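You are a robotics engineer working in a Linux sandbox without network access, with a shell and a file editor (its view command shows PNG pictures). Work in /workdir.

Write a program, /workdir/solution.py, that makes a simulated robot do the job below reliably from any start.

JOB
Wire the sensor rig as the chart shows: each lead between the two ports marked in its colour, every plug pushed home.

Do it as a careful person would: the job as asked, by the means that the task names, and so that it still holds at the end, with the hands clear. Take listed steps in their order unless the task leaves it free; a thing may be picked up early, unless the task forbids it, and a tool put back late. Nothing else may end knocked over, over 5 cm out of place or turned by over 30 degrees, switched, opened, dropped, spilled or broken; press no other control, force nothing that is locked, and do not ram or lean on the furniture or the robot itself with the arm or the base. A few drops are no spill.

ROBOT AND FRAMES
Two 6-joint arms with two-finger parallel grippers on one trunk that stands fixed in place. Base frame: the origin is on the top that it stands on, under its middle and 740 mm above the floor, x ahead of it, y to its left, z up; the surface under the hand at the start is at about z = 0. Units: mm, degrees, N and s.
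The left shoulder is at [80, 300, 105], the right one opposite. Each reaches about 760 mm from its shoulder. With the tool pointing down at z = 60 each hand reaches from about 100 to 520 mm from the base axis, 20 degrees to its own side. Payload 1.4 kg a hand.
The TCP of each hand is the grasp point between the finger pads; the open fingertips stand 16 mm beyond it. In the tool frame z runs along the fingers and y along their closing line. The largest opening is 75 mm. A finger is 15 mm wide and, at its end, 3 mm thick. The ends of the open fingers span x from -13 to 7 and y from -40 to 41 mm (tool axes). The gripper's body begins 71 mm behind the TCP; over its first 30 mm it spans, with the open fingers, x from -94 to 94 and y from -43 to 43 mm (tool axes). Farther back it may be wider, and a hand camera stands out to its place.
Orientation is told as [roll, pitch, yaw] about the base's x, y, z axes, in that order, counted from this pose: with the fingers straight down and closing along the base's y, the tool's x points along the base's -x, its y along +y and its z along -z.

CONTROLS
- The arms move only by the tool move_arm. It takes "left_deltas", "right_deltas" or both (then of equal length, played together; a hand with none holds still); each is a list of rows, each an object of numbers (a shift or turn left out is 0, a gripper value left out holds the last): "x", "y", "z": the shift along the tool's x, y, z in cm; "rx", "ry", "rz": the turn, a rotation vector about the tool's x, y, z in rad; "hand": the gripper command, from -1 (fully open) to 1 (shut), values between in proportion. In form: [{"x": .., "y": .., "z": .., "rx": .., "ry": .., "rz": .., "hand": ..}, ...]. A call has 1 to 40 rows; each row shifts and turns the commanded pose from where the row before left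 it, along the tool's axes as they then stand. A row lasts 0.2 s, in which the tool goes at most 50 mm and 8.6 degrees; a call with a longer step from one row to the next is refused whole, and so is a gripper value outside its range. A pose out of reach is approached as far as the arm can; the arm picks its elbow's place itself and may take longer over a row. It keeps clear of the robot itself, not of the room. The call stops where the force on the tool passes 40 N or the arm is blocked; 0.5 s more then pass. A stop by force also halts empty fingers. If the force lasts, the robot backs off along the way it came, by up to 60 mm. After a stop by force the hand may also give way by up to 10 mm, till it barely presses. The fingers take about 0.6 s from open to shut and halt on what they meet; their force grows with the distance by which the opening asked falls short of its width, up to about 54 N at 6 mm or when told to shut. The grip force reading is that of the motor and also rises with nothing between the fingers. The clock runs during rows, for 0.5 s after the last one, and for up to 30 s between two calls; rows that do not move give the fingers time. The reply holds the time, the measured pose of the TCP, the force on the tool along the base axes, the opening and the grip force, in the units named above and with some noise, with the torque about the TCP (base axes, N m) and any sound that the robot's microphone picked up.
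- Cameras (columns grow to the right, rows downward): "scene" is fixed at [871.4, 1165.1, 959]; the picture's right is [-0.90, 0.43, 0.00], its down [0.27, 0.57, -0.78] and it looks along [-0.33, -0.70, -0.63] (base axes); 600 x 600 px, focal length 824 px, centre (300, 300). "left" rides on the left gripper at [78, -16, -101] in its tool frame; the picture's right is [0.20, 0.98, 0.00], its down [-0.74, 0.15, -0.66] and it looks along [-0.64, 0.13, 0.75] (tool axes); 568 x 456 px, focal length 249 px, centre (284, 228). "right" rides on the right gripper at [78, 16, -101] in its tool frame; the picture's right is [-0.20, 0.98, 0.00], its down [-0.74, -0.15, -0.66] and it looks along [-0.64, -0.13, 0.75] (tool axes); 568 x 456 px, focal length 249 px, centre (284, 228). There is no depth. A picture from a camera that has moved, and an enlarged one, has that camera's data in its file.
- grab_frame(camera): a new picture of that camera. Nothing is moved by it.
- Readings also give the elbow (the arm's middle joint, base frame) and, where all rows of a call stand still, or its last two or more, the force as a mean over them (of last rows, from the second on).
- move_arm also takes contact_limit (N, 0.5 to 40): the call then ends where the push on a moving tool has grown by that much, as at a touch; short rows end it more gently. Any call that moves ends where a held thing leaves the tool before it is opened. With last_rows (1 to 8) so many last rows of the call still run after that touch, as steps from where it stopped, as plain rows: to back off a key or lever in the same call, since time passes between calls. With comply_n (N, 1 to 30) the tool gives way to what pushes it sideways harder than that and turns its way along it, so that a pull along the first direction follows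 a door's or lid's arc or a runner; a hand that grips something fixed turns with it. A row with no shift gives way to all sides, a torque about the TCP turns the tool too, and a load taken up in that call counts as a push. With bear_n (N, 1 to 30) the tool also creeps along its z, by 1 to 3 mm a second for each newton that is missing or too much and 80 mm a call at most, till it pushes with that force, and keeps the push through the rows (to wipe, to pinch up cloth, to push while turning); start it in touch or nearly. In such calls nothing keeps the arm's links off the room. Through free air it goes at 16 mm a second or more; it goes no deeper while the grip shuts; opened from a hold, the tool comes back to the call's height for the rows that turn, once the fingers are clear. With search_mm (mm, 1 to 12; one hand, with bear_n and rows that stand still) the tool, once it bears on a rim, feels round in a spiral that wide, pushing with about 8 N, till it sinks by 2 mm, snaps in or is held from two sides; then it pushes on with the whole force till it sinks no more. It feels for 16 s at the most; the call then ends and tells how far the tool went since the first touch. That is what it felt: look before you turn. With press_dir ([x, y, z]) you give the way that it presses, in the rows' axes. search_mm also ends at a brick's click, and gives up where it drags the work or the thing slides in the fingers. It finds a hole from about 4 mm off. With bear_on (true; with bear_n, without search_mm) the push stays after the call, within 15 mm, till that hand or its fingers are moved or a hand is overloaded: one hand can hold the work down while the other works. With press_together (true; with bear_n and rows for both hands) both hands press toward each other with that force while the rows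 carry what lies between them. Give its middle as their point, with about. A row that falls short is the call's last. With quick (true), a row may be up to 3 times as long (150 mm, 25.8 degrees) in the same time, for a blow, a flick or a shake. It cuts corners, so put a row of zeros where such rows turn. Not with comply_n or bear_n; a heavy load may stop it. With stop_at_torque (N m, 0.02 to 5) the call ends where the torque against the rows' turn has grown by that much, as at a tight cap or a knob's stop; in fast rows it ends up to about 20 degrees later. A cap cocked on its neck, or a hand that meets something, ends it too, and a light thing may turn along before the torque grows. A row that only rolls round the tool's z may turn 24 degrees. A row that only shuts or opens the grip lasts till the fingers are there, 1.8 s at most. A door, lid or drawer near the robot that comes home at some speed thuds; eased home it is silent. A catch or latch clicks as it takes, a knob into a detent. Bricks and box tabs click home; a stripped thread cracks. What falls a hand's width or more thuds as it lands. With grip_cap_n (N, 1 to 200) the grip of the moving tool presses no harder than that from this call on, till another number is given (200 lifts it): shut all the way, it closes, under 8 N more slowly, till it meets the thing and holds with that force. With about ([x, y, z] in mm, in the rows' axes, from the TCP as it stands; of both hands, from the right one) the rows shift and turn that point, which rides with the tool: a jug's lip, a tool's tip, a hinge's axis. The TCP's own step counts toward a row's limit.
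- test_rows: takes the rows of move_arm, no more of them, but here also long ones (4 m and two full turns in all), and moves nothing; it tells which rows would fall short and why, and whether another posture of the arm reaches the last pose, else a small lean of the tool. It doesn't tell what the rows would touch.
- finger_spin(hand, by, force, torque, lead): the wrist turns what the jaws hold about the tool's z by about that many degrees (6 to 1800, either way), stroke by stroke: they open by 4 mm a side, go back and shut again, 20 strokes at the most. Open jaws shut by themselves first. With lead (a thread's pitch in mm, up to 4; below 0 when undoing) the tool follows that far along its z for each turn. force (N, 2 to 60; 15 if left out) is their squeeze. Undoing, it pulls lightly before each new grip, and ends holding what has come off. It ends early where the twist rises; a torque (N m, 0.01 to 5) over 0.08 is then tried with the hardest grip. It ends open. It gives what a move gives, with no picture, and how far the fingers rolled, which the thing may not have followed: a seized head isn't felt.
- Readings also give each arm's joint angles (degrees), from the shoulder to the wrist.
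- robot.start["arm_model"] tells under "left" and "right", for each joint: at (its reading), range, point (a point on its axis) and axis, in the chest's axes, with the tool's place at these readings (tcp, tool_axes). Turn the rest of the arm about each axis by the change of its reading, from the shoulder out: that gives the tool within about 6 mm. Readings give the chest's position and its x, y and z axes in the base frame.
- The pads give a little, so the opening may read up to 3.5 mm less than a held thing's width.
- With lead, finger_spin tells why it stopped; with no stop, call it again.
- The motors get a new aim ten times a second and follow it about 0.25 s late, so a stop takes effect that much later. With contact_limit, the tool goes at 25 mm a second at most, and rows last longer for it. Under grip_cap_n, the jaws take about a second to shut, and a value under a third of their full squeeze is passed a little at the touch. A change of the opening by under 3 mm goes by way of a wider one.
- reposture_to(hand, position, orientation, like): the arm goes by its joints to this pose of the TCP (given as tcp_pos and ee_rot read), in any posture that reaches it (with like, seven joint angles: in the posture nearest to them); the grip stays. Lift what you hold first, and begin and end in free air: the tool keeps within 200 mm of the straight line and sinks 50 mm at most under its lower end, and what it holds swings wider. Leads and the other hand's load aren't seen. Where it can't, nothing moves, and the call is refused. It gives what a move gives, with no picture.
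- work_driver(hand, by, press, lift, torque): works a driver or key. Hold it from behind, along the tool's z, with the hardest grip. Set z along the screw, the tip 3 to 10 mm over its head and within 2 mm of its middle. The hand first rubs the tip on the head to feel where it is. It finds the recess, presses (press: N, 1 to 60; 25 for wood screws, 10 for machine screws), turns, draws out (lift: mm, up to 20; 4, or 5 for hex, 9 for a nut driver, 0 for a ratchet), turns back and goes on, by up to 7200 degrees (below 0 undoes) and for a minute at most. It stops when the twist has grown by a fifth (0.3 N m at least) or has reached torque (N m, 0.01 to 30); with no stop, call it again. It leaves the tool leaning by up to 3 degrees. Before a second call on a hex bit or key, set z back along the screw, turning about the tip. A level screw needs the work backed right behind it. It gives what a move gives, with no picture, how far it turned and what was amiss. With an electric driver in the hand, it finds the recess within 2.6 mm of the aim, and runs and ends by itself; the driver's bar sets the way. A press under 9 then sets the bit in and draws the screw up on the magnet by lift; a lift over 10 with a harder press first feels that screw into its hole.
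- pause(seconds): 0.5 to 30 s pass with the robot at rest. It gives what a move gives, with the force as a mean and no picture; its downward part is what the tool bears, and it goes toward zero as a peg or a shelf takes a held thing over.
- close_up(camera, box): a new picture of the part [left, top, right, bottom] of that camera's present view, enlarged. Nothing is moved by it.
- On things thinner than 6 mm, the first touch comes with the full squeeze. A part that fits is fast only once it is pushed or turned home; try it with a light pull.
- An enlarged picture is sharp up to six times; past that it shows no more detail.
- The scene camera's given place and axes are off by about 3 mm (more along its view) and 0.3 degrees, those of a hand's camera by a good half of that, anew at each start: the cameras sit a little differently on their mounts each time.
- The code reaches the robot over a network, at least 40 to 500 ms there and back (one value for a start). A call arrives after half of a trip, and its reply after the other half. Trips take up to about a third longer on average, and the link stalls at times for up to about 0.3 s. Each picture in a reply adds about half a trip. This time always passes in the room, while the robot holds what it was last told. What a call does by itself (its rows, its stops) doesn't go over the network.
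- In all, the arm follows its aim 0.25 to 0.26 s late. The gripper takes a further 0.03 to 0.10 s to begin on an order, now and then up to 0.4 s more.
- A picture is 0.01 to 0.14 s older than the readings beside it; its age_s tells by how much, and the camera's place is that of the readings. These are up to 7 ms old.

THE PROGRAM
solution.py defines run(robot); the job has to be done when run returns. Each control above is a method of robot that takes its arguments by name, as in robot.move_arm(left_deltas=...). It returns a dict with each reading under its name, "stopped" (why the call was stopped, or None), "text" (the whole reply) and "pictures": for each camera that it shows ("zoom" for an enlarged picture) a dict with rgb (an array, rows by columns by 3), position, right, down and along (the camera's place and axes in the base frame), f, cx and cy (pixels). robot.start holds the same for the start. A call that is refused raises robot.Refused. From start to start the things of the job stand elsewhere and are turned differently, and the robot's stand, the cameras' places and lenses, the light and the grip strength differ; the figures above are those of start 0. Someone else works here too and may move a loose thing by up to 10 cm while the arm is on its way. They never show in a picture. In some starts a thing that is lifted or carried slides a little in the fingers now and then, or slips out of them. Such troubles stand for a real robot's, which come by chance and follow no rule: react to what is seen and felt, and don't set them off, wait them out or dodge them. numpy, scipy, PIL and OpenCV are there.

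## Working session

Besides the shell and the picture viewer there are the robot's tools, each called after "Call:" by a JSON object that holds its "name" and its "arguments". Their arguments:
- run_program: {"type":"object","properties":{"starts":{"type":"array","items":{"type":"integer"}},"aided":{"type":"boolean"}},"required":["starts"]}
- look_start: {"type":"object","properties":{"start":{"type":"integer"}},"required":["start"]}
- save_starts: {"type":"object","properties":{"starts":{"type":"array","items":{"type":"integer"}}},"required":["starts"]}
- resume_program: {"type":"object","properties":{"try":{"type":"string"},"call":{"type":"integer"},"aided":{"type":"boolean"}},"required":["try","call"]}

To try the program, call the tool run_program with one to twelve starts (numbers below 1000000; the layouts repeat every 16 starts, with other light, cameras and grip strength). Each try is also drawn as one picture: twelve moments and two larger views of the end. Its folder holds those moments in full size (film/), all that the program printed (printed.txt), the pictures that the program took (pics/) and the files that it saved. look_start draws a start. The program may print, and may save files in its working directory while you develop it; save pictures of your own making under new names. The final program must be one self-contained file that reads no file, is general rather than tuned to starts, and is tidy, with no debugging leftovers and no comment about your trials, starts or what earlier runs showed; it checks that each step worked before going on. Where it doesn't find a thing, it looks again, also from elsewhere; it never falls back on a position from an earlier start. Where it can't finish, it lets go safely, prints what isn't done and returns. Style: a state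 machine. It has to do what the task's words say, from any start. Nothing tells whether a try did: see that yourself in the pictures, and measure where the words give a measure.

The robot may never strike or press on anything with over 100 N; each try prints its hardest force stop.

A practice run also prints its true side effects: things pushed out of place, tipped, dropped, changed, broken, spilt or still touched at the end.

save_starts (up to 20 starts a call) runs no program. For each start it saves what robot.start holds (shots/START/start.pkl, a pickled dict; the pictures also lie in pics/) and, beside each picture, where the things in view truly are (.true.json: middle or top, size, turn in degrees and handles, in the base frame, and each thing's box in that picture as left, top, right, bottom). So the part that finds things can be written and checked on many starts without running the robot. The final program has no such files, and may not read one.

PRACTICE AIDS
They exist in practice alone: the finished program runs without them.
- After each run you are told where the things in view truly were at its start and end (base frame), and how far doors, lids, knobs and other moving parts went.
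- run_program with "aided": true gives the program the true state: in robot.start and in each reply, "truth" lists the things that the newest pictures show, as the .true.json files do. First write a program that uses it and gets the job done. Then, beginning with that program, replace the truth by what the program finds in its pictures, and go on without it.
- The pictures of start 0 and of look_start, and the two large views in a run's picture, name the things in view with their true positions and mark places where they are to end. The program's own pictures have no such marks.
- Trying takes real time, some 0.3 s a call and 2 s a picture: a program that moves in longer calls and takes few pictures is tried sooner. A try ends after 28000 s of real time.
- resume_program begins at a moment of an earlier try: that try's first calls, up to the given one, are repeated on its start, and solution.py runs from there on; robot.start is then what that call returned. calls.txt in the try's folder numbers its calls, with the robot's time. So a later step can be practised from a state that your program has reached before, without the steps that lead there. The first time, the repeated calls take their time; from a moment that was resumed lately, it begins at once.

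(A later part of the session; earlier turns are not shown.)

```bash
cd /workdir; cat src/1_base.py src/2_view.py
```

```text
"""Wire the sensor rig as its chart shows.

The left arm does the work; the right one is parked out of its way.  The arm first
finds the rig and calibrates itself on the rig's ports.  It then takes each plug
from the table, turns it upright in a light grip against a side wall of the rig,
lines it up over its port and pushes until it snaps home.

Lengths are in mm, angles in degrees, forces in N.  Unless said otherwise, places
are in the rig's frame: origin on the table under the rig's middle, x along the
rows of ports, y toward the data logger, z up.
"""
from collections import Counter, namedtuple
from contextlib import suppress
from functools import cached_property
from itertools import product

import cv2
import numpy as np
from scipy.optimize import least_squares
from scipy.spatial.transform import Rotation

# ------------------------------------------------------------------ the parts

# A kind of plug: the body's width and thickness, the length of the metal tip,
# and the size of the white rim round the port that takes it.
Kind = namedtuple("Kind", "width thickness tip rim")
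USB = Kind(17.0, 10.0, 9.0, (6.5, 14.0))
SYNC = Kind(11.0, 11.0, 14.0, (5.4, 5.4))
POWER = Kind(12.0, 12.0, 10.0, (7.4, 7.4))
JACK = Kind(14.0, 14.0, 30.0, (8.3, 8.3))
BODY = 30.0
SLEEVE = 10.0

TOP = 40.0
PORTS = np.array([(x, 45.0, TOP) for x in (-120, -72, -24, 24, 72, 120)]
                 + [(x, -49.0, TOP) for x in (-132, -84, -24, 24, 84, 132)])
PORT_KINDS = [USB, SYNC, POWER, USB, JACK, SYNC, USB, SYNC, POWER, JACK, USB, SYNC]

# The rig's blocks as (lowest corner, highest corner).
LOGGER = np.array([(-149, 25, 0), (149, 89, TOP)])
CAMERA_A = np.array([(-153, -91, 0), (-63, -33, TOP)])
AMPLIFIER = np.array([(-45, -91, 0), (45, -33, TOP)])
CAMERA_B = np.array([(63, -91, 0), (153, -33, TOP)])
PLATE = np.array([(-175, -100, 0), (175, 100, 8.0)])
BLOCKS = (LOGGER, CAMERA_A, AMPLIFIER, CAMERA_B, PLATE)

# The chart is a view of the rig from above, drawn on a sheet that leans back.
CHART_PORTS = PORTS * [1.2, 1.2, 0.0]
CHART_LEAN = 60.0
CHART_HALF = np.array([212.0, 156.0])
CHART_GUESS = np.array([0.0, 260.0, 0.0, 0.0, 0.0])

# Each paint as (hue, tolerance of the hue, least saturation).
PAINTS = {"red": (5, 11, 0.60), "orange": (23, 6.5, 0.70), "yellow": (47, 7, 0.66),
          "green": (122, 30, 0.38), "blue": (223, 18, 0.42), "purple": (273, 22, 0.36),
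          "teal": (182, 18, 0.40)}
LEAD_COLOURS = ("red", "orange", "yellow", "green", "blue", "purple")
BARE = 1
LABELS = {colour: BARE + 1 + i for i, colour in enumerate(LEAD_COLOURS)}
# In a map of a paint, the value of pixels that tell nothing either way.
UNSURE = 0.5
WOOD = np.array([1.0, 0.82, 0.545])

UP = np.array([0.0, 0.0, 1.0])


# ------------------------------------------------------------------- geometry

def unit(v):
    v = np.asarray(v, float)
    return v / np.linalg.norm(v, axis=-1, keepdims=True)


def wrap(angle):
    return (angle + 180.0) % 360.0 - 180.0


def azimuth(v):
    return np.degrees(np.arctan2(v[..., 1], v[..., 0]))


def heading(angle):
    a = np.radians(angle)
    return np.stack([np.cos(a), np.sin(a), np.zeros_like(a)], -1)


def euler(order, *angles):
    angles = np.stack(np.broadcast_arrays(*angles), -1).astype(float)
    turns = Rotation.from_euler(order, angles.reshape(-1, len(order)), degrees=True)
    return turns.as_matrix().reshape(angles.shape[:-1] + (3, 3))


def turn_vector(R):
    return Rotation.from_matrix(R).as_rotvec()


def frame(R=np.eye(3), p=(0.0, 0.0, 0.0)):
    """The 4 x 4 pose (or a stack of them) with these axes and this origin."""
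    R, p = np.asarray(R, float), np.asarray(p, float)
    T = np.zeros(np.broadcast_shapes(R.shape[:-2], p.shape[:-1]) + (4, 4))
    T[..., :3, :3], T[..., :3, 3], T[..., 3, 3] = R, p, 1.0
    return T


def nudge(x):
    """The pose for a shift x[:3] and a rotation vector x[3:]."""
    return frame(Rotation.from_rotvec(x[3:6], degrees=True).as_matrix(), x[:3])


def shifted(T, by):
    return frame(T[..., :3, :3], T[..., :3, 3] + by)


def placed(R, point, target):
    """The pose with axes R that brings its own `point` to `target`."""
    return frame(R, target - R @ np.asarray(point, float))


def apply(T, points):
    return np.asarray(points, float) @ T[:3, :3].T + T[:3, 3]


def invert(T):
    return np.linalg.inv(T)


def between(A, B, shares):
    """Poses on the straight way from A to B."""
    spin = turn_vector(A[:3, :3].T @ B[:3, :3])
    R = A[:3, :3] @ Rotation.from_rotvec(np.outer(shares, spin)).as_matrix()
    return frame(R, A[:3, 3] + np.outer(shares, B[:3, 3] - A[:3, 3]))


def separation(A, B):
    """The distance and the angle between two poses."""
    cosine = (np.sum(A[:3, :3] * B[:3, :3]) - 1) / 2
    return np.linalg.norm(A[:3, 3] - B[:3, 3]), np.degrees(np.arccos(np.clip(cosine, -1, 1)))


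def tool_axes(facing, tilt, roll=0.0):
    """Fingers down, the camera's side toward the azimuth `facing` and lifted by `tilt`."""
    return euler("ZXY", facing, roll, -np.asarray(tilt, float)) @ np.diag([1.0, -1.0, -1.0])


def box_distance(points, box):
    beyond = np.maximum(box[0] - points, points - box[1])
    return np.linalg.norm(np.maximum(beyond, 0), axis=-1) + np.minimum(beyond.max(-1), 0)


def corners(box):
    return np.array(list(product(*box.T)))


# ------------------------------------------------------------------- pictures

class View:
    """A picture and the pose of its camera."""

    def __init__(self, rgb, pose, focal, centre):
        self.rgb, self.pose, self.focal, self.centre = rgb, pose, focal, np.asarray(centre, float)
        self.size = np.array(rgb.shape[1::-1])

    @cached_property
    def shades(self):
        return self.rgb.astype(np.float32)

    @cached_property
    def labels(self):
        """For each pixel BARE, a lead colour's label, or 0 where it is neither."""
        labels = BARE * wood_mask(self.rgb).astype(np.uint8)
        for colour, label in LABELS.items():
            labels[cv2.morphologyEx(paint_mask(self.rgb, colour), cv2.MORPH_OPEN, np.ones((2, 2))) > 0] = label
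        return labels

    def labels_at(self, points, spread):
        """The highest label within about `spread` of each point; 0 outside the picture."""
        seen = self.shows(points)
        if not seen.any():
            return np.zeros(seen.shape, np.uint8)
        size = 1 + 2 * int(spread * np.median(self.scale(points[seen])))
        columns, rows = np.moveaxis(np.round(self.project(points) * seen[..., None]).astype(int), -1, 0)
        return cv2.dilate(self.labels, np.ones((size, size), np.uint8))[rows, columns] * seen

    def moved(self, pose):
        return View(self.rgb, pose, self.focal, self.centre)

    def local(self, points):
        return (np.asarray(points, float) - self.pose[:3, 3]) @ self.pose[:3, :3]

    def project(self, points):
        p = self.local(points)
        return self.centre + self.focal * p[..., :2] / np.maximum(p[..., 2:], 1.0)

    def scale(self, points):
        """Pixels to the millimetre at these points."""
        return self.focal / np.maximum(self.local(points)[..., 2], 1.0)

    def shows(self, points, margin=0.0):
        u = self.project(points)
        inside = np.all((u >= margin) & (u <= self.size - 1 - margin), -1)
        return inside & (self.local(points)[..., 2] > 1.0)

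    def rays(self, pixels):
        u = (np.asarray(pixels, float) - self.centre) / self.focal
        return np.concatenate([u, np.ones_like(u[..., :1])], -1) @ self.pose[:3, :3].T

    def on_level(self, pixels, height):
        rays, origin = self.rays(pixels), self.pose[:3, 3]
        return origin + rays * ((height - origin[2]) / np.minimum(rays[..., 2:], -1e-3))

    def flat(self, plane, half, step, image=None):
        """The picture as it lies on the x-y plane of the pose `plane`, and the grid there."""
        xs, ys = (np.arange(-h, h + step / 2, step) for h in half)
        grid = apply(plane, np.stack([*np.meshgrid(xs, ys), np.zeros((len(ys), len(xs)))], -1))
        image = self.rgb if image is None else image
        blur = 0.4 * step * self.scale(plane[:3, 3])
        if 0.6 < blur < 10:
            image = cv2.GaussianBlur(image, (0, 0), blur)
        return cv2.remap(image, self.project(grid).astype(np.float32), None, cv2.INTER_LINEAR), grid


def camera_pose(picture):
    axes = np.array([picture["right"], picture["down"], picture["along"]], float).T
    return frame(Rotation.from_matrix(axes).as_matrix(), picture["position"])


def hsv(rgb):
    return cv2.split(cv2.cvtColor(rgb.astype(np.float32) / 255, cv2.COLOR_RGB2HSV))


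def wood_mask(rgb):
    hue, saturation, value = hsv(rgb)
    return (abs(hue - 36) < 14) & (abs(saturation - 0.47) < 0.2) & (abs(value - 0.6) < 0.38)


def white_balance(rgb):
    """Gains that take a camera's colour cast off the wooden table."""
    wood = wood_mask(rgb)
    if wood.mean() < 0.03:
        return np.ones(3)
    gains = WOOD / np.median(rgb[wood] / rgb[wood][:, :1], 0)
    return gains / gains.max()


def paint_mask(rgb, colour, leeway=0.0):
    middle, tolerance, least = PAINTS[colour]
    hue, saturation, value = hsv(rgb)
    mask = (abs(wrap(hue - middle)) < tolerance + leeway) & (saturation > least) & (saturation * value > 0.06)
    return mask.astype(np.uint8)


def paint_map(rgb, colour, leeway=0.0):
    """The paint as 1 and the rest as 0, but UNSURE where it is too dark to tell."""
    return np.where(paint_mask(rgb, colour, leeway), 1, UNSURE * (rgb.max(2) < 22)).astype(np.float32)


def peaks(image, least, apart):
    """Sub-pixel places (column, row) and heights of an image's peaks, highest first."""
    tallest = cv2.dilate(image, np.ones((2 * apart + 1,) * 2, np.uint8))
    rows, cols = np.nonzero(((image >= tallest) & (image > least))[1:-1, 1:-1])
    found = []
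    for r, c in sorted(zip(rows + 1, cols + 1), key=lambda at: -image[at]):
        if all(max(abs(c - u[0]), abs(r - u[1])) > apart for u, _ in found):
            shift = [0.5 * (a - b) / min(a + b - 2 * m, -1e-6)
                     for a, m, b in (image[r, c - 1:c + 2], image[r - 1:r + 2, c])]
            found.append((np.array([c, r]) + shift, float(image[r, c])))
    return found


def at_pixels(image, pixels):
    pixels = np.asarray(pixels, np.float32)
    rows = pixels.reshape(len(pixels) if pixels.ndim > 2 else 1, -1, 2)
    values = cv2.remap(np.asarray(image, np.float32), rows, None, cv2.INTER_LINEAR)
    return values.reshape(pixels.shape[:-1] + image.shape[2:])


# ---------------------------------------------------------- the rig, the chart

def rig_guesses(view):
    """Rough poses of the rig, from its red amplifier and its teal camera beside it."""
    image, grid = view.flat(frame(p=(300, 200, TOP / 2)), (600, 600), 4.0)
    middles = {}
    for colour in ("red", "teal"):
        mask = cv2.morphologyEx(paint_mask(image, colour), cv2.MORPH_CLOSE, np.ones((3, 3)))
        mask = cv2.morphologyEx(mask, cv2.MORPH_OPEN, np.ones((5, 5)))
        _, _, stats, centres = cv2.connectedComponentsWithStats(mask)
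        middles[colour] = [at_pixels(grid, c) for c, s in zip(centres[1:], stats[1:])
                           if 2000 < 16 * s[4] < 16000]
    for red, teal in product(middles["red"], middles["teal"]):
        if 75 < np.linalg.norm(teal - red) < 145:
            between_them = (AMPLIFIER.mean(0) + CAMERA_B.mean(0)) / 2
            yield placed(euler("Z", azimuth(teal - red)), between_them, (red + teal) / 2)


def port_patterns(kind, step, blur):
    """What a port looks like from above: a hole, black or glaring, in a thin white rim."""
    half = np.array(kind.rim) / 2
    x, y = np.meshgrid(*(np.arange(-n, n + 1) * step for n in np.round((half + 2.0) / step)))
    outside = np.maximum(abs(x) - half[0], abs(y) - half[1]) if kind is USB else np.hypot(x, y) - half[0]
    width = np.hypot(0.3, blur)
    rim = 0.2 / width * np.exp(-0.5 * (outside / width) ** 2)
    return [(rim + depth * np.tanh(outside / width)).astype(np.float32) for depth in (0.1, -0.08)]


def port_sightings(view, port, reach):
    """Places near where the port should be that look like it, each with its likeness."""
    step, kind = 0.25, PORT_KINDS[port]
    if not view.shows(PORTS[port], -reach * view.scale(PORTS[port])):
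        return []
    patterns = port_patterns(kind, step, 0.7 / view.scale(PORTS[port]))
    half = (np.array(patterns[0].shape[::-1]) - 1) / 2 * step + reach
    image, _ = view.flat(frame(p=PORTS[port]), half, step, view.rgb.min(2))
    likeness = np.max([cv2.matchTemplate(image.astype(np.float32), pattern, cv2.TM_CCOEFF_NORMED)
                       for pattern in patterns], 0)
    return [(PORTS[port] + [*(u * step - reach), 0], score) for u, score in peaks(likeness, 0.5, 8)[:3]]


def find_ports(view, reach):
    """The pixels of those ports that agree on one small shift, turn and scale of the rig."""
    seen = [(port, place, score) for port in range(len(PORTS))
            for place, score in port_sightings(view, port, reach)]
    if len(seen) < 3:
        return {}
    ports, places, scores = (np.array(column) for column in zip(*seen))
    model, found = PORTS[ports, :2] @ [1, 1j], places[:, :2] @ [1, 1j]
    slack, best, best_score = 1.0 + 0.12 * reach, {}, 0.0
    for a, b in product(range(len(seen)), repeat=2):
        if ports[a] >= ports[b]:
            continue
        factor = (found[b] - found[a]) / (model[b] - model[a])
        misses = abs(found[a] + factor * (model - model[a]) - found)
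        agreeing = {ports[i]: i for i in np.argsort(scores) if misses[i] < slack}
        score = sum(scores[i] - 0.3 * misses[i] / slack for i in agreeing.values())
        if abs(factor - 1) < 0.15 and len(agreeing) >= 3 and score > best_score:
            best, best_score = agreeing, score
    return {int(port): view.project(places[i]) for port, i in best.items()}


def refit_camera(view, pixels, freedom=20.0):
    """The view with its camera moved so that the ports fall on their pixels."""
    points, seen = PORTS[list(pixels)], np.array(list(pixels.values()))

    def misses(x):
        off = (view.moved(view.pose @ nudge(x)).project(points) - seen) / view.scale(points)[:, None]
        return np.r_[off.ravel() / 0.3, x[:3] / freedom, x[3:] / (0.1 * freedom)]

    return view.moved(view.pose @ nudge(least_squares(misses, np.zeros(6), loss="soft_l1").x))


def chart_pose(x):
    """The pose of the sheet's middle for its x, y, azimuth and a change of lean and height."""
    x, y, facing, lean, rise = np.moveaxis(np.asarray(x, float), -1, 0)
    height = CHART_HALF[1] * np.sin(np.radians(CHART_LEAN + lean)) + rise
    return frame(euler("ZX", facing, CHART_LEAN + lean), np.stack([x, y, height], -1))


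def chart_marks(view):
    """The pixels of round, coloured marks in white rims that stand behind the rig."""
    image, grid = view.flat(chart_pose(CHART_GUESS), CHART_HALF + (230, 60), 1.0)
    whiteness = image.min(2).astype(np.float32)
    ring = heading(np.arange(0, 360, 15))[:, :2]
    marks = []
    for colour in LEAD_COLOURS:
        mask = cv2.morphologyEx(paint_mask(image, colour), cv2.MORPH_CLOSE, np.ones((2, 2)))
        depth = cv2.GaussianBlur(cv2.distanceTransform(mask, cv2.DIST_L2, 5), (0, 0), 1.0)
        for u, radius in peaks(depth, 2.4, 8)[:80]:
            profile = at_pixels(whiteness, u + np.arange(radius, 2.2 * radius + 2, 0.5)[:, None, None] * ring)
            if radius < 9 and np.percentile(profile.max(0), 20) - at_pixels(whiteness, u) > 25:
                marks.append(view.project(at_pixels(grid, u)))
    return np.array(marks)


def find_chart(view):
    """The pose of the sheet whose drawn ports fall on the marks in the view, or None."""
    marks = chart_marks(view)
    if len(marks) < 7:
        return None

    def offsets(x):
        sheets = chart_pose(x)
        points = CHART_PORTS @ np.swapaxes(sheets[..., :3, :3], -1, -2) + sheets[..., None, :3, 3]
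        every = (view.project(points)[..., None, :] - marks) / view.scale(points)[..., None, None]
        nearest = np.argmin(np.sum(every ** 2, -1), -1)
        return np.take_along_axis(every, nearest[..., None, None], -2)[..., 0, :]

    trials = CHART_GUESS + np.array(list(product(range(-210, 211, 10), range(-60, 81, 10), range(-24, 25, 6), [0], [0])))
    scores = np.minimum(np.linalg.norm(offsets(trials), axis=-1), 20).sum(-1)
    fits = [least_squares(lambda x: np.r_[offsets(x).ravel(), x[3:] / 3], trial, loss="arctan", f_scale=5.0, max_nfev=20)
            for trial in trials[np.argsort(scores)[:6]]]
    best = min(fits, key=lambda fit: fit.cost).x
    return chart_pose(best) if np.sum(np.linalg.norm(offsets(best), axis=-1) < 3.0) >= 8 else None


def read_chart(view, sheet):
    """The two ports that are marked in each colour, or None if the view doesn't show them all."""
    wiring = {}
    for port, place in enumerate(apply(sheet, CHART_PORTS)):
        patch, _ = view.flat(frame(sheet[:3, :3], place), (2, 2), 0.5)
        hue, saturation, value = (part.item() for part in hsv(patch.mean((0, 1), keepdims=True)))
        miss, colour = min((abs(wrap(hue - PAINTS[c][0])) / PAINTS[c][1], c) for c in LEAD_COLOURS)
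        if miss > 1.3 or saturation < 0.6 * PAINTS[colour][2] or value < 0.2:
            return None
        wiring.setdefault(colour, []).append(port)
    paired = all(len(ports) == 2 and PORT_KINDS[ports[0]] is PORT_KINDS[ports[1]] for ports in wiring.values())
    return wiring if paired else None
```

```bash
cd /workdir; cat src/6_job.py | sed -n 1,340p
```

```text
# -------------------------------------------------------------------- the job

CARRY_HEIGHT, HOIST_HEIGHT = 190.0, 450.0
# The grip's force: to carry a plug, to let it turn, and to close in on one that stands fast.
FIRM, LIGHT, GENTLE = 60.0, 9.0, 7.0
# The torque (N mm) with which the turn of a plug begins.
FIRST_TORQUE = 100.0
UPRIGHT, STEEPEST = (-12.0, 26.0), 104.0
# How a plug is expected to sit in the grip after a turn: its angle, its middle, and their spread.
TURNED_ANGLE, TURNED_MIDDLE, TURNED_SPREAD = 20.0, (-1.0, 0.0, 14.0), (18, 6, 5, 1)
# The angle near which a plug stays that the turn has failed to swing.
STUCK_ANGLE = 58.0
# The joint angles through which the right arm is put away.
PARKING = [(25, -20, 105, 75, 90, 0), (25, -35, 85, 15, 90, 0), (25, -18, 45, -10, 90, 0)]
# Places to look at, in turn, for a plug that the scene camera doesn't show.
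SEARCH_PLACES = np.array([(-260, -90, 0), (-270, 60, 0), (250, -90, 0), (260, 60, 0), (-90, -170, 0),
                          (60, -150, 0), (-70, 20, 0), (80, 20, 0), (-420, -20, 0), (400, 20, 0),
                          (-260, -240, 0)], float)
SHAKING_PLACE = np.array([-250.0, -20.0, 170.0])
# Views of the rig for the calibration: (x of the aim, slew, tilt).
CALIBRATION_VIEWS = [(90, -60, -25), (100, -15, 5), (60, 55, -10), (-70, 70, -25), (-110, 20, 0), (-60, -45, -10)]
# For each try at a port, the side from which the tip comes up to it.
SIDES = [180, 90, -90, 0, 180]
# Ahead of and to the left of a port: where the readings put the tip of a round and of a flat plug
# that is home, and how the aim is varied from miss to miss.
LANDINGS = np.array([(1.0, -0.1, 0), (-0.6, -0.3, 0)])
NUDGES = np.array([(0, 0, 0), (0, 0, 0), (2.5, 0, 0), (-2.5, 0, 0), (0, 2.5, 0), (0, -2.5, 0), (4.5, 0, 0)])
# How far the soft arm lets a tip slide when it begins to push.
SLIDE = np.array([0.5, 0.5, 0.0])
# Views of the finished ports: the scene camera's, then the hand camera's with these slews.
INSPECTIONS = [None, 0, -45, 45]
# How far the readings take a tip that rests on the rig's top to be under it.
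PRESSED_IN = 0.8
SEATING_FORCE, RESEATING_FORCE = 24.0, 20.0
# How often a plug may go wrong before it is put aside, a lead be taken up, a standing plug be
# taken hold of again, and the arm be stopped: with one plug in the hand, and in all.
MOST_SETBACKS, MOST_ROUNDS, MOST_RETAKES, MOST_SNAGS, MOST_BLOCKINGS = 12, 8, 6, 2, 60


def in_order(wiring):
    """The leads in the order of work: short ones near the middle first, so that long ones lie on top."""
    def span(lead):
        ends = PORTS[lead[1]]
        return np.linalg.norm(ends[1] - ends[0]) + abs(ends[:, 0]).max()

    return dict(sorted(wiring.items(), key=span))


class Job:
    """The state machine: each state is a method that returns the next state."""

    def __init__(self, robot):
        self.robot, self.sounds = robot, []
        self.arm = Arm(robot, "left", self.sounds)
        self.eyes = Eyes(robot, self.arm)
        self.room = Room(self.arm)
        self.wiring = {}
        self.colour = self.port = self.plug = self.held = self.hint = self.mouth = None
        self.sighted, self.strays = False, []
        self.rounds, self.retakes, self.refused, self.lifts = Counter(), Counter(), {}, {}
        self.blockings = self.setbacks = self.misses = self.stalls = self.snags = self.inspected = 0

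    def run(self):
        state = self.prepare
        while state is not None:
            state = self.step(state)

    def step(self, state):
        """Run one state; a stop of the arm, or a fit that has no solution, leads to a fresh try."""
        try:
            return state()
        except (Blocked, ValueError):
            self.blockings += 1
            return self.back_off if self.blockings < MOST_BLOCKINGS else self.give_up

    # helpers

    @property
    def kind(self):
        return PORT_KINDS[self.port]

    @property
    def tether(self):
        """Where the lead's other end is plugged in, if it is."""
        ports = [port for port in self.wiring[self.colour] if port in self.room.standing]
        return PORTS[ports[0]] if ports else None

    def heard(self, sound, since):
        return any(sound in words for words in self.sounds[since:])

    def popped(self):
        """How many of the plugs that are taken to be home have been heard to come loose."""
        words = " ".join(self.sounds)
        return len(self.room.standing) - words.count("snap") + words.count("pop")

    def open_ports(self):
        return [(colour, port) for colour, ports in self.wiring.items()
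                for port in ports if port not in self.room.standing]

    def setback(self, state):
        """Go on with `state`, unless this plug has used up its tries for now."""
        self.setbacks += 1
        return state if self.setbacks < MOST_SETBACKS else self.put_aside

    def go(self, T, height=CARRY_HEIGHT, **options):
        self.arm.trim = np.zeros(3)
        self.arm.follow(self.room.route(T, height, None if self.held is None else self.tether), **options)

    def hover(self, grasp):
        near = separation(grasp.above, self.arm.tool())[0] < 90
        self.go(grasp.above, grasp.above[2, 3] + 25 if near else CARRY_HEIGHT, rest=1, opening=grasp.opening)

    def same_side(self, T):
        """Whether the hand can get to this pose without passing over the rig."""
        way = np.linspace(self.arm.tool()[:3, 3], T[:3, 3], 10) * [1, 1, 0]
        return box_distance(way, PLATE).min() > 10

    def visit(self, target, **wishes):
        pose = self.room.viewpoint(np.asarray(target, float), **wishes)
        if pose is not None:
            self.go(pose, CARRY_HEIGHT if self.room.standing else min(150.0, pose[2, 3]), rest=1)
        return pose is not None

    def paint(self, view):
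        """Where the lead's paint shows; UNSURE where the chart or the rig could mislead."""
        mask = paint_map(view.rgb, self.colour)
        sheet = corners(np.array([[*-CHART_HALF - 6, 0], [*CHART_HALF + 6, 1]]))
        others = [apply(self.room.chart, sheet)]
        if self.colour == "red":
            others.append(corners(AMPLIFIER + [[-3], [3]]))
        for port, colour in self.room.standing.items():
            if colour == self.colour:
                others.append(PORTS[port] + corners(np.array([(-11, -11, -2), (11, 11, BODY + SLEEVE)])))
        for points in others:
            mask[hull_mask(view, points) & (mask > 0)] = UNSURE
        return mask

    def holding(self):
        kind = self.kind
        return kind.thickness - 3.5 < self.arm.opening < kind.width + 3.0

    def see_held(self, spread, ahead=0.0, known=False, others=()):
        """Measure how the plug sits in the hand; returns the view, or None if the plug isn't there.

        It is looked for near the pose that it had, and near the less likely `others`.  A plug whose
        pose is `known` may be hidden by cables; its pose is then left as it is.
        """
        if not self.holding():
            return None
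        guesses, length = [self.held, *others], (self.kind.tip + ahead) / 2
        aim = apply(self.arm.tool() @ np.mean(guesses, 0), [length - 8, 0, 0])
        view = self.eyes.look_at(self.arm.side, aim, 30 + length + 6 * len(others))
        fits = [fit_held_plug(view, self.colour, self.kind, self.arm.tool(), guess, np.array(spread))
                for guess in guesses]
        fit = max(fits, key=lambda fit: fit.score + 3.5 * (fit is fits[0]))
        if fit.quality < 0.4:
            return view if known else None
        self.held = fit.pose
        return view

    def next_for_held(self):
        """The state that suits the way the plug sits in the hand."""
        angle = plug_angle(self.held)
        if self.upright():
            return self.line_up
        return self.turn if 0 < angle < STEEPEST and apply(self.held, PIVOT)[0] > -15 else self.lay_down

    def upright(self, leeway=0.0):
        """Whether the held plug is near enough to the fingers' direction; a stiff one may be less so."""
        most = UPRIGHT[1] + 6 * min((self.kind is USB) + self.stalls, 2)
        return UPRIGHT[0] - leeway < plug_angle(self.held) < most + leeway

    # states: getting to know the place

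    def prepare(self):
        """Stretch the right arm straight up, out of the way."""
        spare = Arm(self.robot, "right", self.sounds)
        stops = np.vstack([spare.chain.start, PARKING])
        try:
            spare.follow([q for start, end in zip(stops, stops[1:]) for q in np.linspace(start, end, 14)[1:]])
        except Blocked:
            print("The right arm could not be parked.")
        return self.find_rig

    def find_rig(self):
        arm = self.arm
        for (out, tilt), facing in product(((220, -10), (190, -6), (300, -18)), (-35.0, -55.0, -10.0, 25.0)):
            T = frame(tool_axes(facing + 180, tilt), arm.foot() + out * heading(facing) + 180 * UP)
            up = arm.raised(arm.tool(), 150.0)
            arm.follow([up] + arm.swing(up, arm.joints(T), 150.0), rest=1, opening=FULL_OPENING)
            view = self.eyes.look(arm.side)
            for rig in rig_guesses(view):
                rough = view.moved(invert(rig) @ view.pose)
                pixels = find_ports(rough, 22.0)
                if len(pixels) >= 4:
                    pixels = find_ports(refit_camera(rough, pixels), 6.0)
                if len(pixels) >= 7:
                    arm.anchor(invert(rig))
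                    arm.learn(view, pixels)
                    return self.calibrate
        print("Not done: the rig was not found.")
        return None

    def calibrate(self):
        """Look at the ports from several postures, to learn where the hand truly is."""
        for x, slew, tilt in CALIBRATION_VIEWS:
            if self.visit((x, 0, TOP), distance=190, slew=slew, tilt=tilt):
                view = self.eyes.look(self.arm.side)
                pixels = find_ports(view, 16.0)
                if len(pixels) >= 4:
                    pixels = find_ports(refit_camera(view, pixels), 3.0)
                if len(pixels) >= 5:
                    self.arm.learn(view, pixels)
        if len(self.arm.sightings) < 30:
            print("Not done: the rig's ports were not seen well enough.")
            return None
        return self.study_chart

    def study_chart(self):
        self.visit(SEARCH_PLACES[-1])
        view = self.eyes.look_at("scene", np.zeros(3), 190)
        pixels = find_ports(view, 20.0)
        if len(pixels) >= 5:
            self.eyes.scene_pose = refit_camera(view, pixels, 6.0).pose
        for slew in (None, -30, 0, -60, 30, -15):
            middle = (chart_pose(CHART_GUESS) if self.room.chart is None else self.room.chart)[:3, 3]
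            if slew is None or self.visit(middle, distance=380, slew=slew, tilt=-65):
                view = self.eyes.look_at("scene" if slew is None else self.arm.side, middle, 330)
                sheet = find_chart(view)
                if sheet is not None:
                    self.room.chart, self.wiring = sheet, in_order(read_chart(view, sheet) or {})
                if self.wiring:
                    return self.choose
        print("Not done: the chart could not be read.")
        return None

    # states: one plug

    def choose(self):
        """Take up the next open port; check the standing plugs when one has come loose, and at the end."""
        todo = [(colour, port) for colour, port in self.open_ports() if self.rounds[colour] < MOST_ROUNDS]
        loose = self.popped() > 0
        if loose and self.heard("pop", self.inspected) or not todo and self.heard("snap", self.inspected):
            return self.inspect
        if self.lifts and (loose or not todo):
            return self.retake
        if not todo:
            return self.finish
        self.take_up(*todo[0])
        self.rounds[self.colour] += 1
        return self.search

    def take_up(self, colour, port):
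        self.colour, self.port, self.hint = colour, port, None
        self.setbacks = self.misses = self.stalls = self.snags = 0
        self.refused = {"spot": [], "grasp": [], "wall": [], "place": [], "facing": []}

    def loose_plugs(self, camera, view):
        """Each loose plug of the lead's colour that the view shows, measured in an enlarged view."""
        spots = thick_spots(view, self.paint(view), self.kind)
        spots = [spot for spot in spots if box_distance(spot, PLATE) < 380 and spot[1] < 330]
        if self.hint is not None:
            spots.sort(key=lambda spot: np.linalg.norm(spot - self.hint) > 60)
        for spot in spots[:4]:
            close = self.eyes.look_at(camera, spot, 50)
            fit = fit_loose_plug(close, self.paint(close), self.kind, spot)
            if fit.quality > 0.5 and self.doubts(fit.pose[:3, 3]) < 2:
                yield fit.pose

    def doubts(self, place):
        """How often a plug that was seen at this place has not shown there from above."""
        return sum(np.linalg.norm(place - spot) < 10 for spot in self.refused["spot"])

    def views_for_search(self):
        hint = self.hint if self.hint is not None else self.tether
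        if self.hint is not None and self.visit(self.hint):
            yield self.arm.side, self.eyes.look(self.arm.side)
        yield "scene", self.eyes.look_at("scene", np.array([0.0, -40.0, 0.0]), 370)
        hint = PORTS[self.wiring[self.colour]].mean(0) if hint is None else hint
        for place in sorted(SEARCH_PLACES, key=lambda place: np.linalg.norm(place - hint)):
            if self.visit(place):
                yield self.arm.side, self.eyes.look(self.arm.side)

    def search(self):
        hinted = self.hint is not None
        for camera, view in self.views_for_search():
            choice = None
            for plug in self.loose_plugs(camera, view):
                grasp = self.room.grasp(plug, self.kind, self.refused["grasp"])
                if grasp is None:
                    continue
                # The farther plug goes first: the other one then swings round toward the robot.
                cost = grasp.cost - 1.2 * np.linalg.norm(plug[:3, 3] - self.arm.foot())
                if choice is None or cost < choice[0]:
                    choice = cost, plug
                if self.tether is not None or hinted:
                    break
            if choice is not None:
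                self.plug, self.hint = choice[1], None
                if self.tether is None:
                    self.port = min(self.wiring[self.colour],
                                    key=lambda port: np.linalg.norm(PORTS[port] - self.plug[:3, 3]))
                return self.pick
        return self.put_aside

    def pick(self):
        arm, kind = self.arm, self.kind
        grasp = self.room.grasp(self.plug, kind, self.refused["grasp"])
        if grasp is None:
            return self.setback(self.search)
        self.hint = self.plug[:3, 3]
        for _ in range(3):
            self.hover(grasp)
            view = self.eyes.look_at(arm.side, self.plug[:3, 3], 52)
            fit = fit_loose_plug(view, self.paint(view), kind, self.plug[:3, 3], self.plug)
            if fit.quality < 0.45:
                self.refused["spot"].append(self.hint)
                # A plug on the table that shows again and again from aside is only hidden from above.
                if self.doubts(self.hint) > 1 and self.hint[2] < TOP - 5:
                    break
                return self.setback(self.search if len(self.refused["spot"]) % 3 else self.shake_off)
            previous, self.plug = grasp, fit.pose
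            grasp = self.room.grasp(self.plug, kind, self.refused["grasp"], clutter(view, self.plug, kind), grasp.pose)
            if grasp is None:
                return self.setback(self.search)
            distance, angle = separation(previous.pose, grasp.pose)
            if distance < 25 and angle < 25:
                break
        else:
            self.hover(grasp)
        self.refused["grasp"].append(grasp.pose)
        self.descend(grasp)
        held = invert(arm.tool()) @ self.plug
        arm.grip(0.0, FIRM)
        if self.holding():
            self.held = self.squared(held)
            self.misses = self.stalls = self.snags = 0
            arm.line(grasp.above, 25.0, rest=1)
            if self.holding() and (not 0 < plug_angle(self.held) < STEEPEST or self.see_held((1.5, 1.5, 1.5, 1))):
                self.refused["grasp"].pop()
```

```bash
cd /workdir; cat src/6_job.py | sed -n 341,670p
```

```text
                self.hint = None
                return self.next_for_held()
            arm.line(shifted(grasp.pose, 5 * UP), 25.0)
        self.held = None
        arm.grip(grasp.opening)
        arm.line(grasp.above)
        return self.setback(self.search)

    def descend(self, grasp):
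        """Lower the open fingers round the plug; one that lands on a neighbour wedges or drags it aside."""
        arm = self.arm
        for last in (False, False, True):
            path = arm.straight(arm.goal, between(grasp.above, grasp.pose, [0.5])[0])
            arm.follow(path + arm.straight(path[-1], grasp.pose, 8.0), rest=1, opening=grasp.opening)
            arm.settle(1.5, 1)
            if last or (arm.tool() - grasp.pose)[2, 3] < 6.0:
                return
            arm.line(shifted(grasp.pose, -8 * UP), 8.0)
            if (arm.tool() - grasp.pose)[2, 3] < 5.0:
                return
            arm.grip(grasp.opening + 28)
            arm.line(grasp.above)

    def squared(self, held):
        """The plug's pose once the pads have lined it up between them."""
        across = self.kind is USB and self.arm.opening < (USB.width + USB.thickness) / 2 - 1
        return frame(euler("YX", plug_angle(held) - 90, 90 * across), held[:3, 3] * [1, 0, 1])

    def lay_down(self):
        """Lay the plug where it can be taken with the camera's side toward its tip."""
        arm = self.arm
        pose = self.room.lay_down(self.held, self.kind, self.tether, self.refused["place"], self.eyes.free_table)
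        if pose is not None:
            self.hint = (pose @ self.held)[:3, 3]
            self.refused["place"].append(self.hint)
            self.go(shifted(pose, 15 * UP), 90.0 if self.same_side(pose) else CARRY_HEIGHT)
            arm.line(pose, 8.0)
        plug = arm.tool() @ self.held
        self.plug, self.held = frame(euler("Z", azimuth(plug[:3, 0])), plug[:3, 3] * [1, 1, 0] + 6 * UP), None
        arm.grip(self.kind.width + 14)
        arm.line(shifted(arm.tool(arm.goal), 50 * UP))
        return self.setback(self.pick)

    def turn(self):
        """Push the plug's tip against a wall in a light grip, so that it swings toward upright."""
        arm, angle = self.arm, plug_angle(self.held)
        stroke = self.room.stroke(self.held, self.kind, self.tether, self.refused["wall"])
        if stroke is None:
            return self.lay_down
        if separation(stroke.outside, arm.tool())[0] < 60:
            arm.line(stroke.outside)
        else:
            self.go(stroke.outside, 110.0 if self.same_side(stroke.outside) else CARRY_HEIGHT)
        arm.line(stroke.poses[0], 20.0, rest=1)
        arm.settle(2.5)
        if not self.holding():
            return self.lost
        arm.grip(0.0, LIGHT)
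        self.push_over(stroke)
        arm.grip(0.0, FIRM)
        stuck = placed(euler("Y", min(STUCK_ANGLE - angle, 0)) @ self.held[:3, :3], PIVOT, apply(self.held, PIVOT))
        self.held = frame(euler("Y", TURNED_ANGLE - angle) @ self.held[:3, :3], TURNED_MIDDLE)
        arm.line(shifted(stroke.poses[-1], 30 * UP - 35 * stroke.push), 15.0, rest=1)
        if self.see_held(TURNED_SPREAD, others=[stuck]) is None:
            return self.lost
        if self.upright() or plug_angle(self.held) < angle - 20:
            return self.next_for_held()
        self.stalls += 1
        self.refused["wall"].append(stroke.site)
        return self.setback(self.next_for_held() if self.stalls < 2 or self.upright() else self.lay_down)

    def push_over(self, stroke):
        """Follow the stroke, and lean on the wall as hard as it takes to keep up with it."""
        arm, path = self.arm, self.arm.joints(stroke.poses)
        lean = arm.leaning(path[1], FIRST_TORQUE / np.linalg.norm(stroke.tip - PINCH) * stroke.push, stroke.tip)
        for pose, q, tries in zip(stroke.poses[1:], path[1:], (3, 3, 2, 2, 3)):
            for _ in range(tries):
                arm.follow([q], 6.0, lean=lean)
                lean = lean + 0.8 * (q - arm.q)
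                lack = (pose - arm.tool())[:3, 3]
                if lack @ stroke.push < 3.0 and lack[2] > -3.0:
                    break

    def lost(self):
        """The plug has left the grip, or sits in it so that it can't be made out."""
        if self.arm.opening > 2.0:
            return self.lay_down
        self.hint, self.held = self.arm.tool()[:3, 3] * [1, 1, 0], None
        self.arm.grip(30.0, FIRM)
        return self.setback(self.search)

    def line_up(self):
        """Hold the plug upright over its port, and correct its place by what the hand camera sees."""
        arm, kind, port = self.arm, self.kind, self.port
        home = self.home()
        if home is None or self.misses >= len(SIDES) or self.misses and overhang(self.held) < 6:
            return self.setback(self.lay_down)
        hover = shifted(home, (kind.tip + 16) * UP)
        if separation(arm.tool(), hover)[0] < 40 + kind.tip and self.misses:
            arm.line(hover, 20.0, rest=1)
        else:
            self.go(hover, rest=1)
        view = self.see_held((5, 3, 2.5, 0.7) if self.misses < 2 else TURNED_SPREAD, 16, self.misses < 2)
        if view is None:
            return self.lost
        if not self.upright(6.0):
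            return self.setback(self.next_for_held())
        if self.home() is None or overhang(self.held) < 2:
            return self.setback(self.lay_down)
        self.mouth, self.sighted = PORTS[port], False
        for place, likeness in port_sightings(view, port, 6.0)[:1]:
            if likeness > 0.6:
                sight, offset = unit(place - view.pose[:3, 3]), place - PORTS[port]
                self.mouth, self.sighted = PORTS[port] + offset - sight * (offset @ sight), True
        return self.touch

    def home(self):
        """The tool's pose with the held plug home in its port, or None if it can't be reached."""
        return self.room.seating(self.held, self.kind, self.port, self.refused["facing"])

    def tip(self):
        return apply(self.arm.tool() @ self.held, tip_of(self.kind))

    def landing(self):
        """Where the readings will put the tip, as seen from the port: the plugs so far tell how they stray."""
        return LANDINGS[int(self.kind is USB)] + np.sum(self.strays, 0) / (len(self.strays) + 0.7)

    def touch(self):
        """Touch the top beside the port, which tells how far from the camera the tip is; then aim."""
        arm, tip = self.arm, tip_of(self.kind)
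        sight = unit(apply(self.held, tip) - arm.lens()[:3, 3])
        axes = self.home()[:3, :3]
        side = heading(azimuth(axes[:, 0]) + SIDES[self.misses])
        nudged = self.landing() + NUDGES[len(self.refused["facing"]) % len(NUDGES)]
        aim = euler("Z", azimuth(axes[:, 0])) @ nudged - SLIDE

        def dip(*stops, **options):
            path = [arm.goal]
            for stop in stops:
                path += arm.straight(path[-1], placed(axes, apply(self.held, tip), self.mouth + stop), 7.0)
            arm.follow(path[1:], 7.0, **options)

        arm.trim = np.zeros(3)
        dip(10 * side + 10 * UP, 10 * side - 8 * UP, rest=1)
        height = np.clip(self.tip()[2] - TOP + PRESSED_IN, -6.0, 7.0 if self.sighted else 2.0)
        self.held = shifted(self.held, sight * height / -(axes @ sight)[2])
        dip(10 * side + 5 * UP, *[3 * UP - 7 * side] * (self.misses > 0), aim + 4 * UP)
        arm.settle(0.8, 3)
        return self.push

    def push(self):
        """Feel the plug into the port and press until it snaps home."""
        arm, since = self.arm, len(self.sounds)
        for _ in range(2):
            if not arm.seek(SEATING_FORCE, 5.0):
                arm.press(12.0 if self.tip()[2] < TOP - 4.5 and not self.heard("snap", since) else 1.0)
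            if self.tip()[2] > TOP - 4.5 or self.heard("snap", since):
                break
            arm.press(SEATING_FORCE + 4)
            if self.heard("snap", since):
                break
        facing = azimuth(arm.tool()[:3, 0])
        if self.heard("snap", since):
            landed = euler("Z", -facing) @ (self.tip() - self.mouth) * [1, 1, 0]
            self.strays.append(np.clip(landed - LANDINGS[int(self.kind is USB)], -3.5, 3.5))
            return self.release
        self.misses += 1
        self.refused["facing"].append(facing)
        arm.line(shifted(arm.tool(), (self.kind.tip + 10) * UP), 15.0)
        return self.line_up

    def release(self):
        self.room.standing[self.port], self.held = self.colour, None
        self.withdraw()
        return self.choose

    def withdraw(self):
        """Open the fingers and draw them up from a port."""
        arm = self.arm
        arm.grip(max(arm.opening, self.kind.width) + 14, FIRM)
        arm.line(shifted(arm.tool(arm.goal), 70 * UP), 30.0)

    # states: checking and recovering

    def inspect(self):
        """See whether each plug that was pushed home still stands in its port, and how far it is lifted."""
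        since, standing, lifts = len(self.sounds), self.room.standing, {}
        for slew in INSPECTIONS:
            unsure = [port for port in standing if port not in lifts]
            if not unsure:
                break
            if slew is None:
                self.visit(SEARCH_PLACES[-1])
            elif not self.visit(PORTS[unsure].mean(0), distance=300, slew=slew, tilt=-30, lowest=CARRY_HEIGHT):
                continue
            for port in unsure:
                view = self.eyes.look_at("scene" if slew is None else self.arm.side, PORTS[port] + 20 * UP, 40)
                fit = fit_standing_plug(view, paint_map(view.rgb, standing[port]), port)
                if fit.quality > 0.55:
                    lifts[port] = max(fit.pose[2, 3] - seated(port)[2, 3], 0.0)
                elif any(likeness > 0.7 for _, likeness in port_sightings(view, port, 2.0)):
                    del standing[port]
        self.inspected = since
        self.lifts = {port: lifts.get(port, 2.5) for port in standing if self.retakes[port] < MOST_RETAKES}
        return self.choose

    def take_standing(self, lift=0.0):
        """Take hold of the plug that stands in the port; False if the fingers don't find it."""
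        arm, kind = self.arm, self.kind
        for angle in (5.0, 20.0):
            held = frame(euler("Y", angle - 90), TURNED_MIDDLE)
            home = self.room.seating(held, kind, self.port, self.refused["facing"])
            if home is None:
                continue
            self.go(shifted(home, (lift + 45) * UP), opening=kind.width + 20)
            arm.line(shifted(home, lift * UP), 10.0, rest=1)
            arm.settle(1.0)
            arm.grip(0.0, GENTLE)
            if arm.opening > kind.thickness - 3.5:
                arm.grip(0.0, FIRM)
                self.held = held
                del self.room.standing[self.port]
                return True
            self.refused["facing"].append(azimuth(home[:3, 0]))
            self.withdraw()
        if self.popped() > 0:
            del self.room.standing[self.port]
        return False

    def retake(self):
        """Press the most lifted plug home again: a tug at its lead draws it up without a sound."""
        port = max(self.lifts, key=self.lifts.get)
        lift = self.lifts.pop(port)
        if port not in self.room.standing:
            return self.choose
        self.take_up(self.room.standing[port], port)
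        self.retakes[port] += 1
        if not self.take_standing(lift):
            return self.choose
        self.arm.press(RESEATING_FORCE)
        return self.release

    def hoist(self):
        """Pull the lead's first end out again, lift the lead by it and let its other end down on free table."""
        arm, room = self.arm, self.room
        self.take_up(self.colour, next(port for port in self.wiring[self.colour] if port in room.standing))
        self.rounds[self.colour] += 1
        if not self.take_standing():
            return self.choose
        arm.line(shifted(arm.tool(), (self.kind.tip + 30) * UP), 15.0)
        free = room.lay_down(self.held, self.kind, PORTS[self.port], [], self.eyes.free_table)
        stops = [] if free is None else [(free[:3, 3] * [1, 1, 0], height) for height in (HOIST_HEIGHT, 300.0)]
        for place, height in [(PORTS[self.port] * [1, 1, 0], HOIST_HEIGHT)] + stops:
            self.go(frame(tool_axes(room.inward(place), -70.0), place + height * UP), step=30.0, rest=3)
        return self.lost if self.see_held(TURNED_SPREAD) is None else self.next_for_held()

    def shake_off(self):
        """Turn the hand camera under the hand, so that a lead that has caught on it slides off."""
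        self.go(placed(tool_axes(self.room.inward(SHAKING_PLACE), -110.0), LENS, SHAKING_PLACE), rest=5)
        self.hint = None
        return self.search

    def get_clear(self):
        """Bring the joints back from their limits, and the hand up and away from what is near it."""
        arm = self.arm
        with suppress(Blocked):
            if np.any(arm.chain.within(arm.q) != arm.q):
                arm.follow([arm.chain.within(arm.q, 4.0)])
        ways = shifted(arm.tool(), 40 * UP + np.vstack([np.zeros(3), 30 * heading(np.arange(0, 360, 45))]))
        way = ways[np.argmax(np.minimum(self.room.clearance(ways, arm.opening), 15))]
        with suppress(Blocked):
            arm.line(way, 20.0)
            arm.reposture(arm.tool(arm.raised(way, 120.0, 400.0)))
            return
        for tilt, reach in ((-15.0, 300.0), (-40.0, 400.0), (-60.0, 300.0)):
            with suppress(Blocked):
                pose = frame(tool_axes(self.room.inward(way[:3, 3]), tilt), way[:3, 3])
                arm.reposture(arm.tool(arm.raised(pose, CARRY_HEIGHT, reach)))
                return

    def back_off(self):
        """Get clear after a stop, and take the work up again; a plug that keeps catching is let go."""
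        self.snags += 1
        if self.held is None or self.snags > MOST_SNAGS:
            self.held = None
            self.arm.grip(max(self.arm.opening, 30.0), FIRM)
        self.get_clear()
        if not self.wiring:
            return self.find_rig if not self.arm.sightings else self.study_chart
        if self.held is None:
            return self.choose if self.port in self.room.standing else self.setback(self.search)
        self.arm.grip(0.0, FIRM)
        return self.lost if self.see_held((20, 10, 6, 1)) is None else self.setback(self.next_for_held())

    def put_aside(self):
        """Let go of the plug; lay the lead out anew if one end is home, else leave it for later."""
        if self.held is not None:
            self.lay_down()
        if self.tether is not None and self.rounds[self.colour] < MOST_ROUNDS:
            return self.hoist
        self.wiring[self.colour] = self.wiring.pop(self.colour)
        return self.choose

    def finish(self):
        self.visit(SEARCH_PLACES[-1])
        return self.report

    def give_up(self):
        self.arm.grip(FULL_OPENING / 2, FIRM)
        self.get_clear()
        return self.report

    def report(self):
        for colour, port in self.open_ports():
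            print(f"Not done: the {colour} plug is not home in port {port + 1}.")
        if self.popped() > 0:
            print("Not done: a plug was heard to come loose and was not found.")
        return None


def run(robot):
    Job(robot).run()
```

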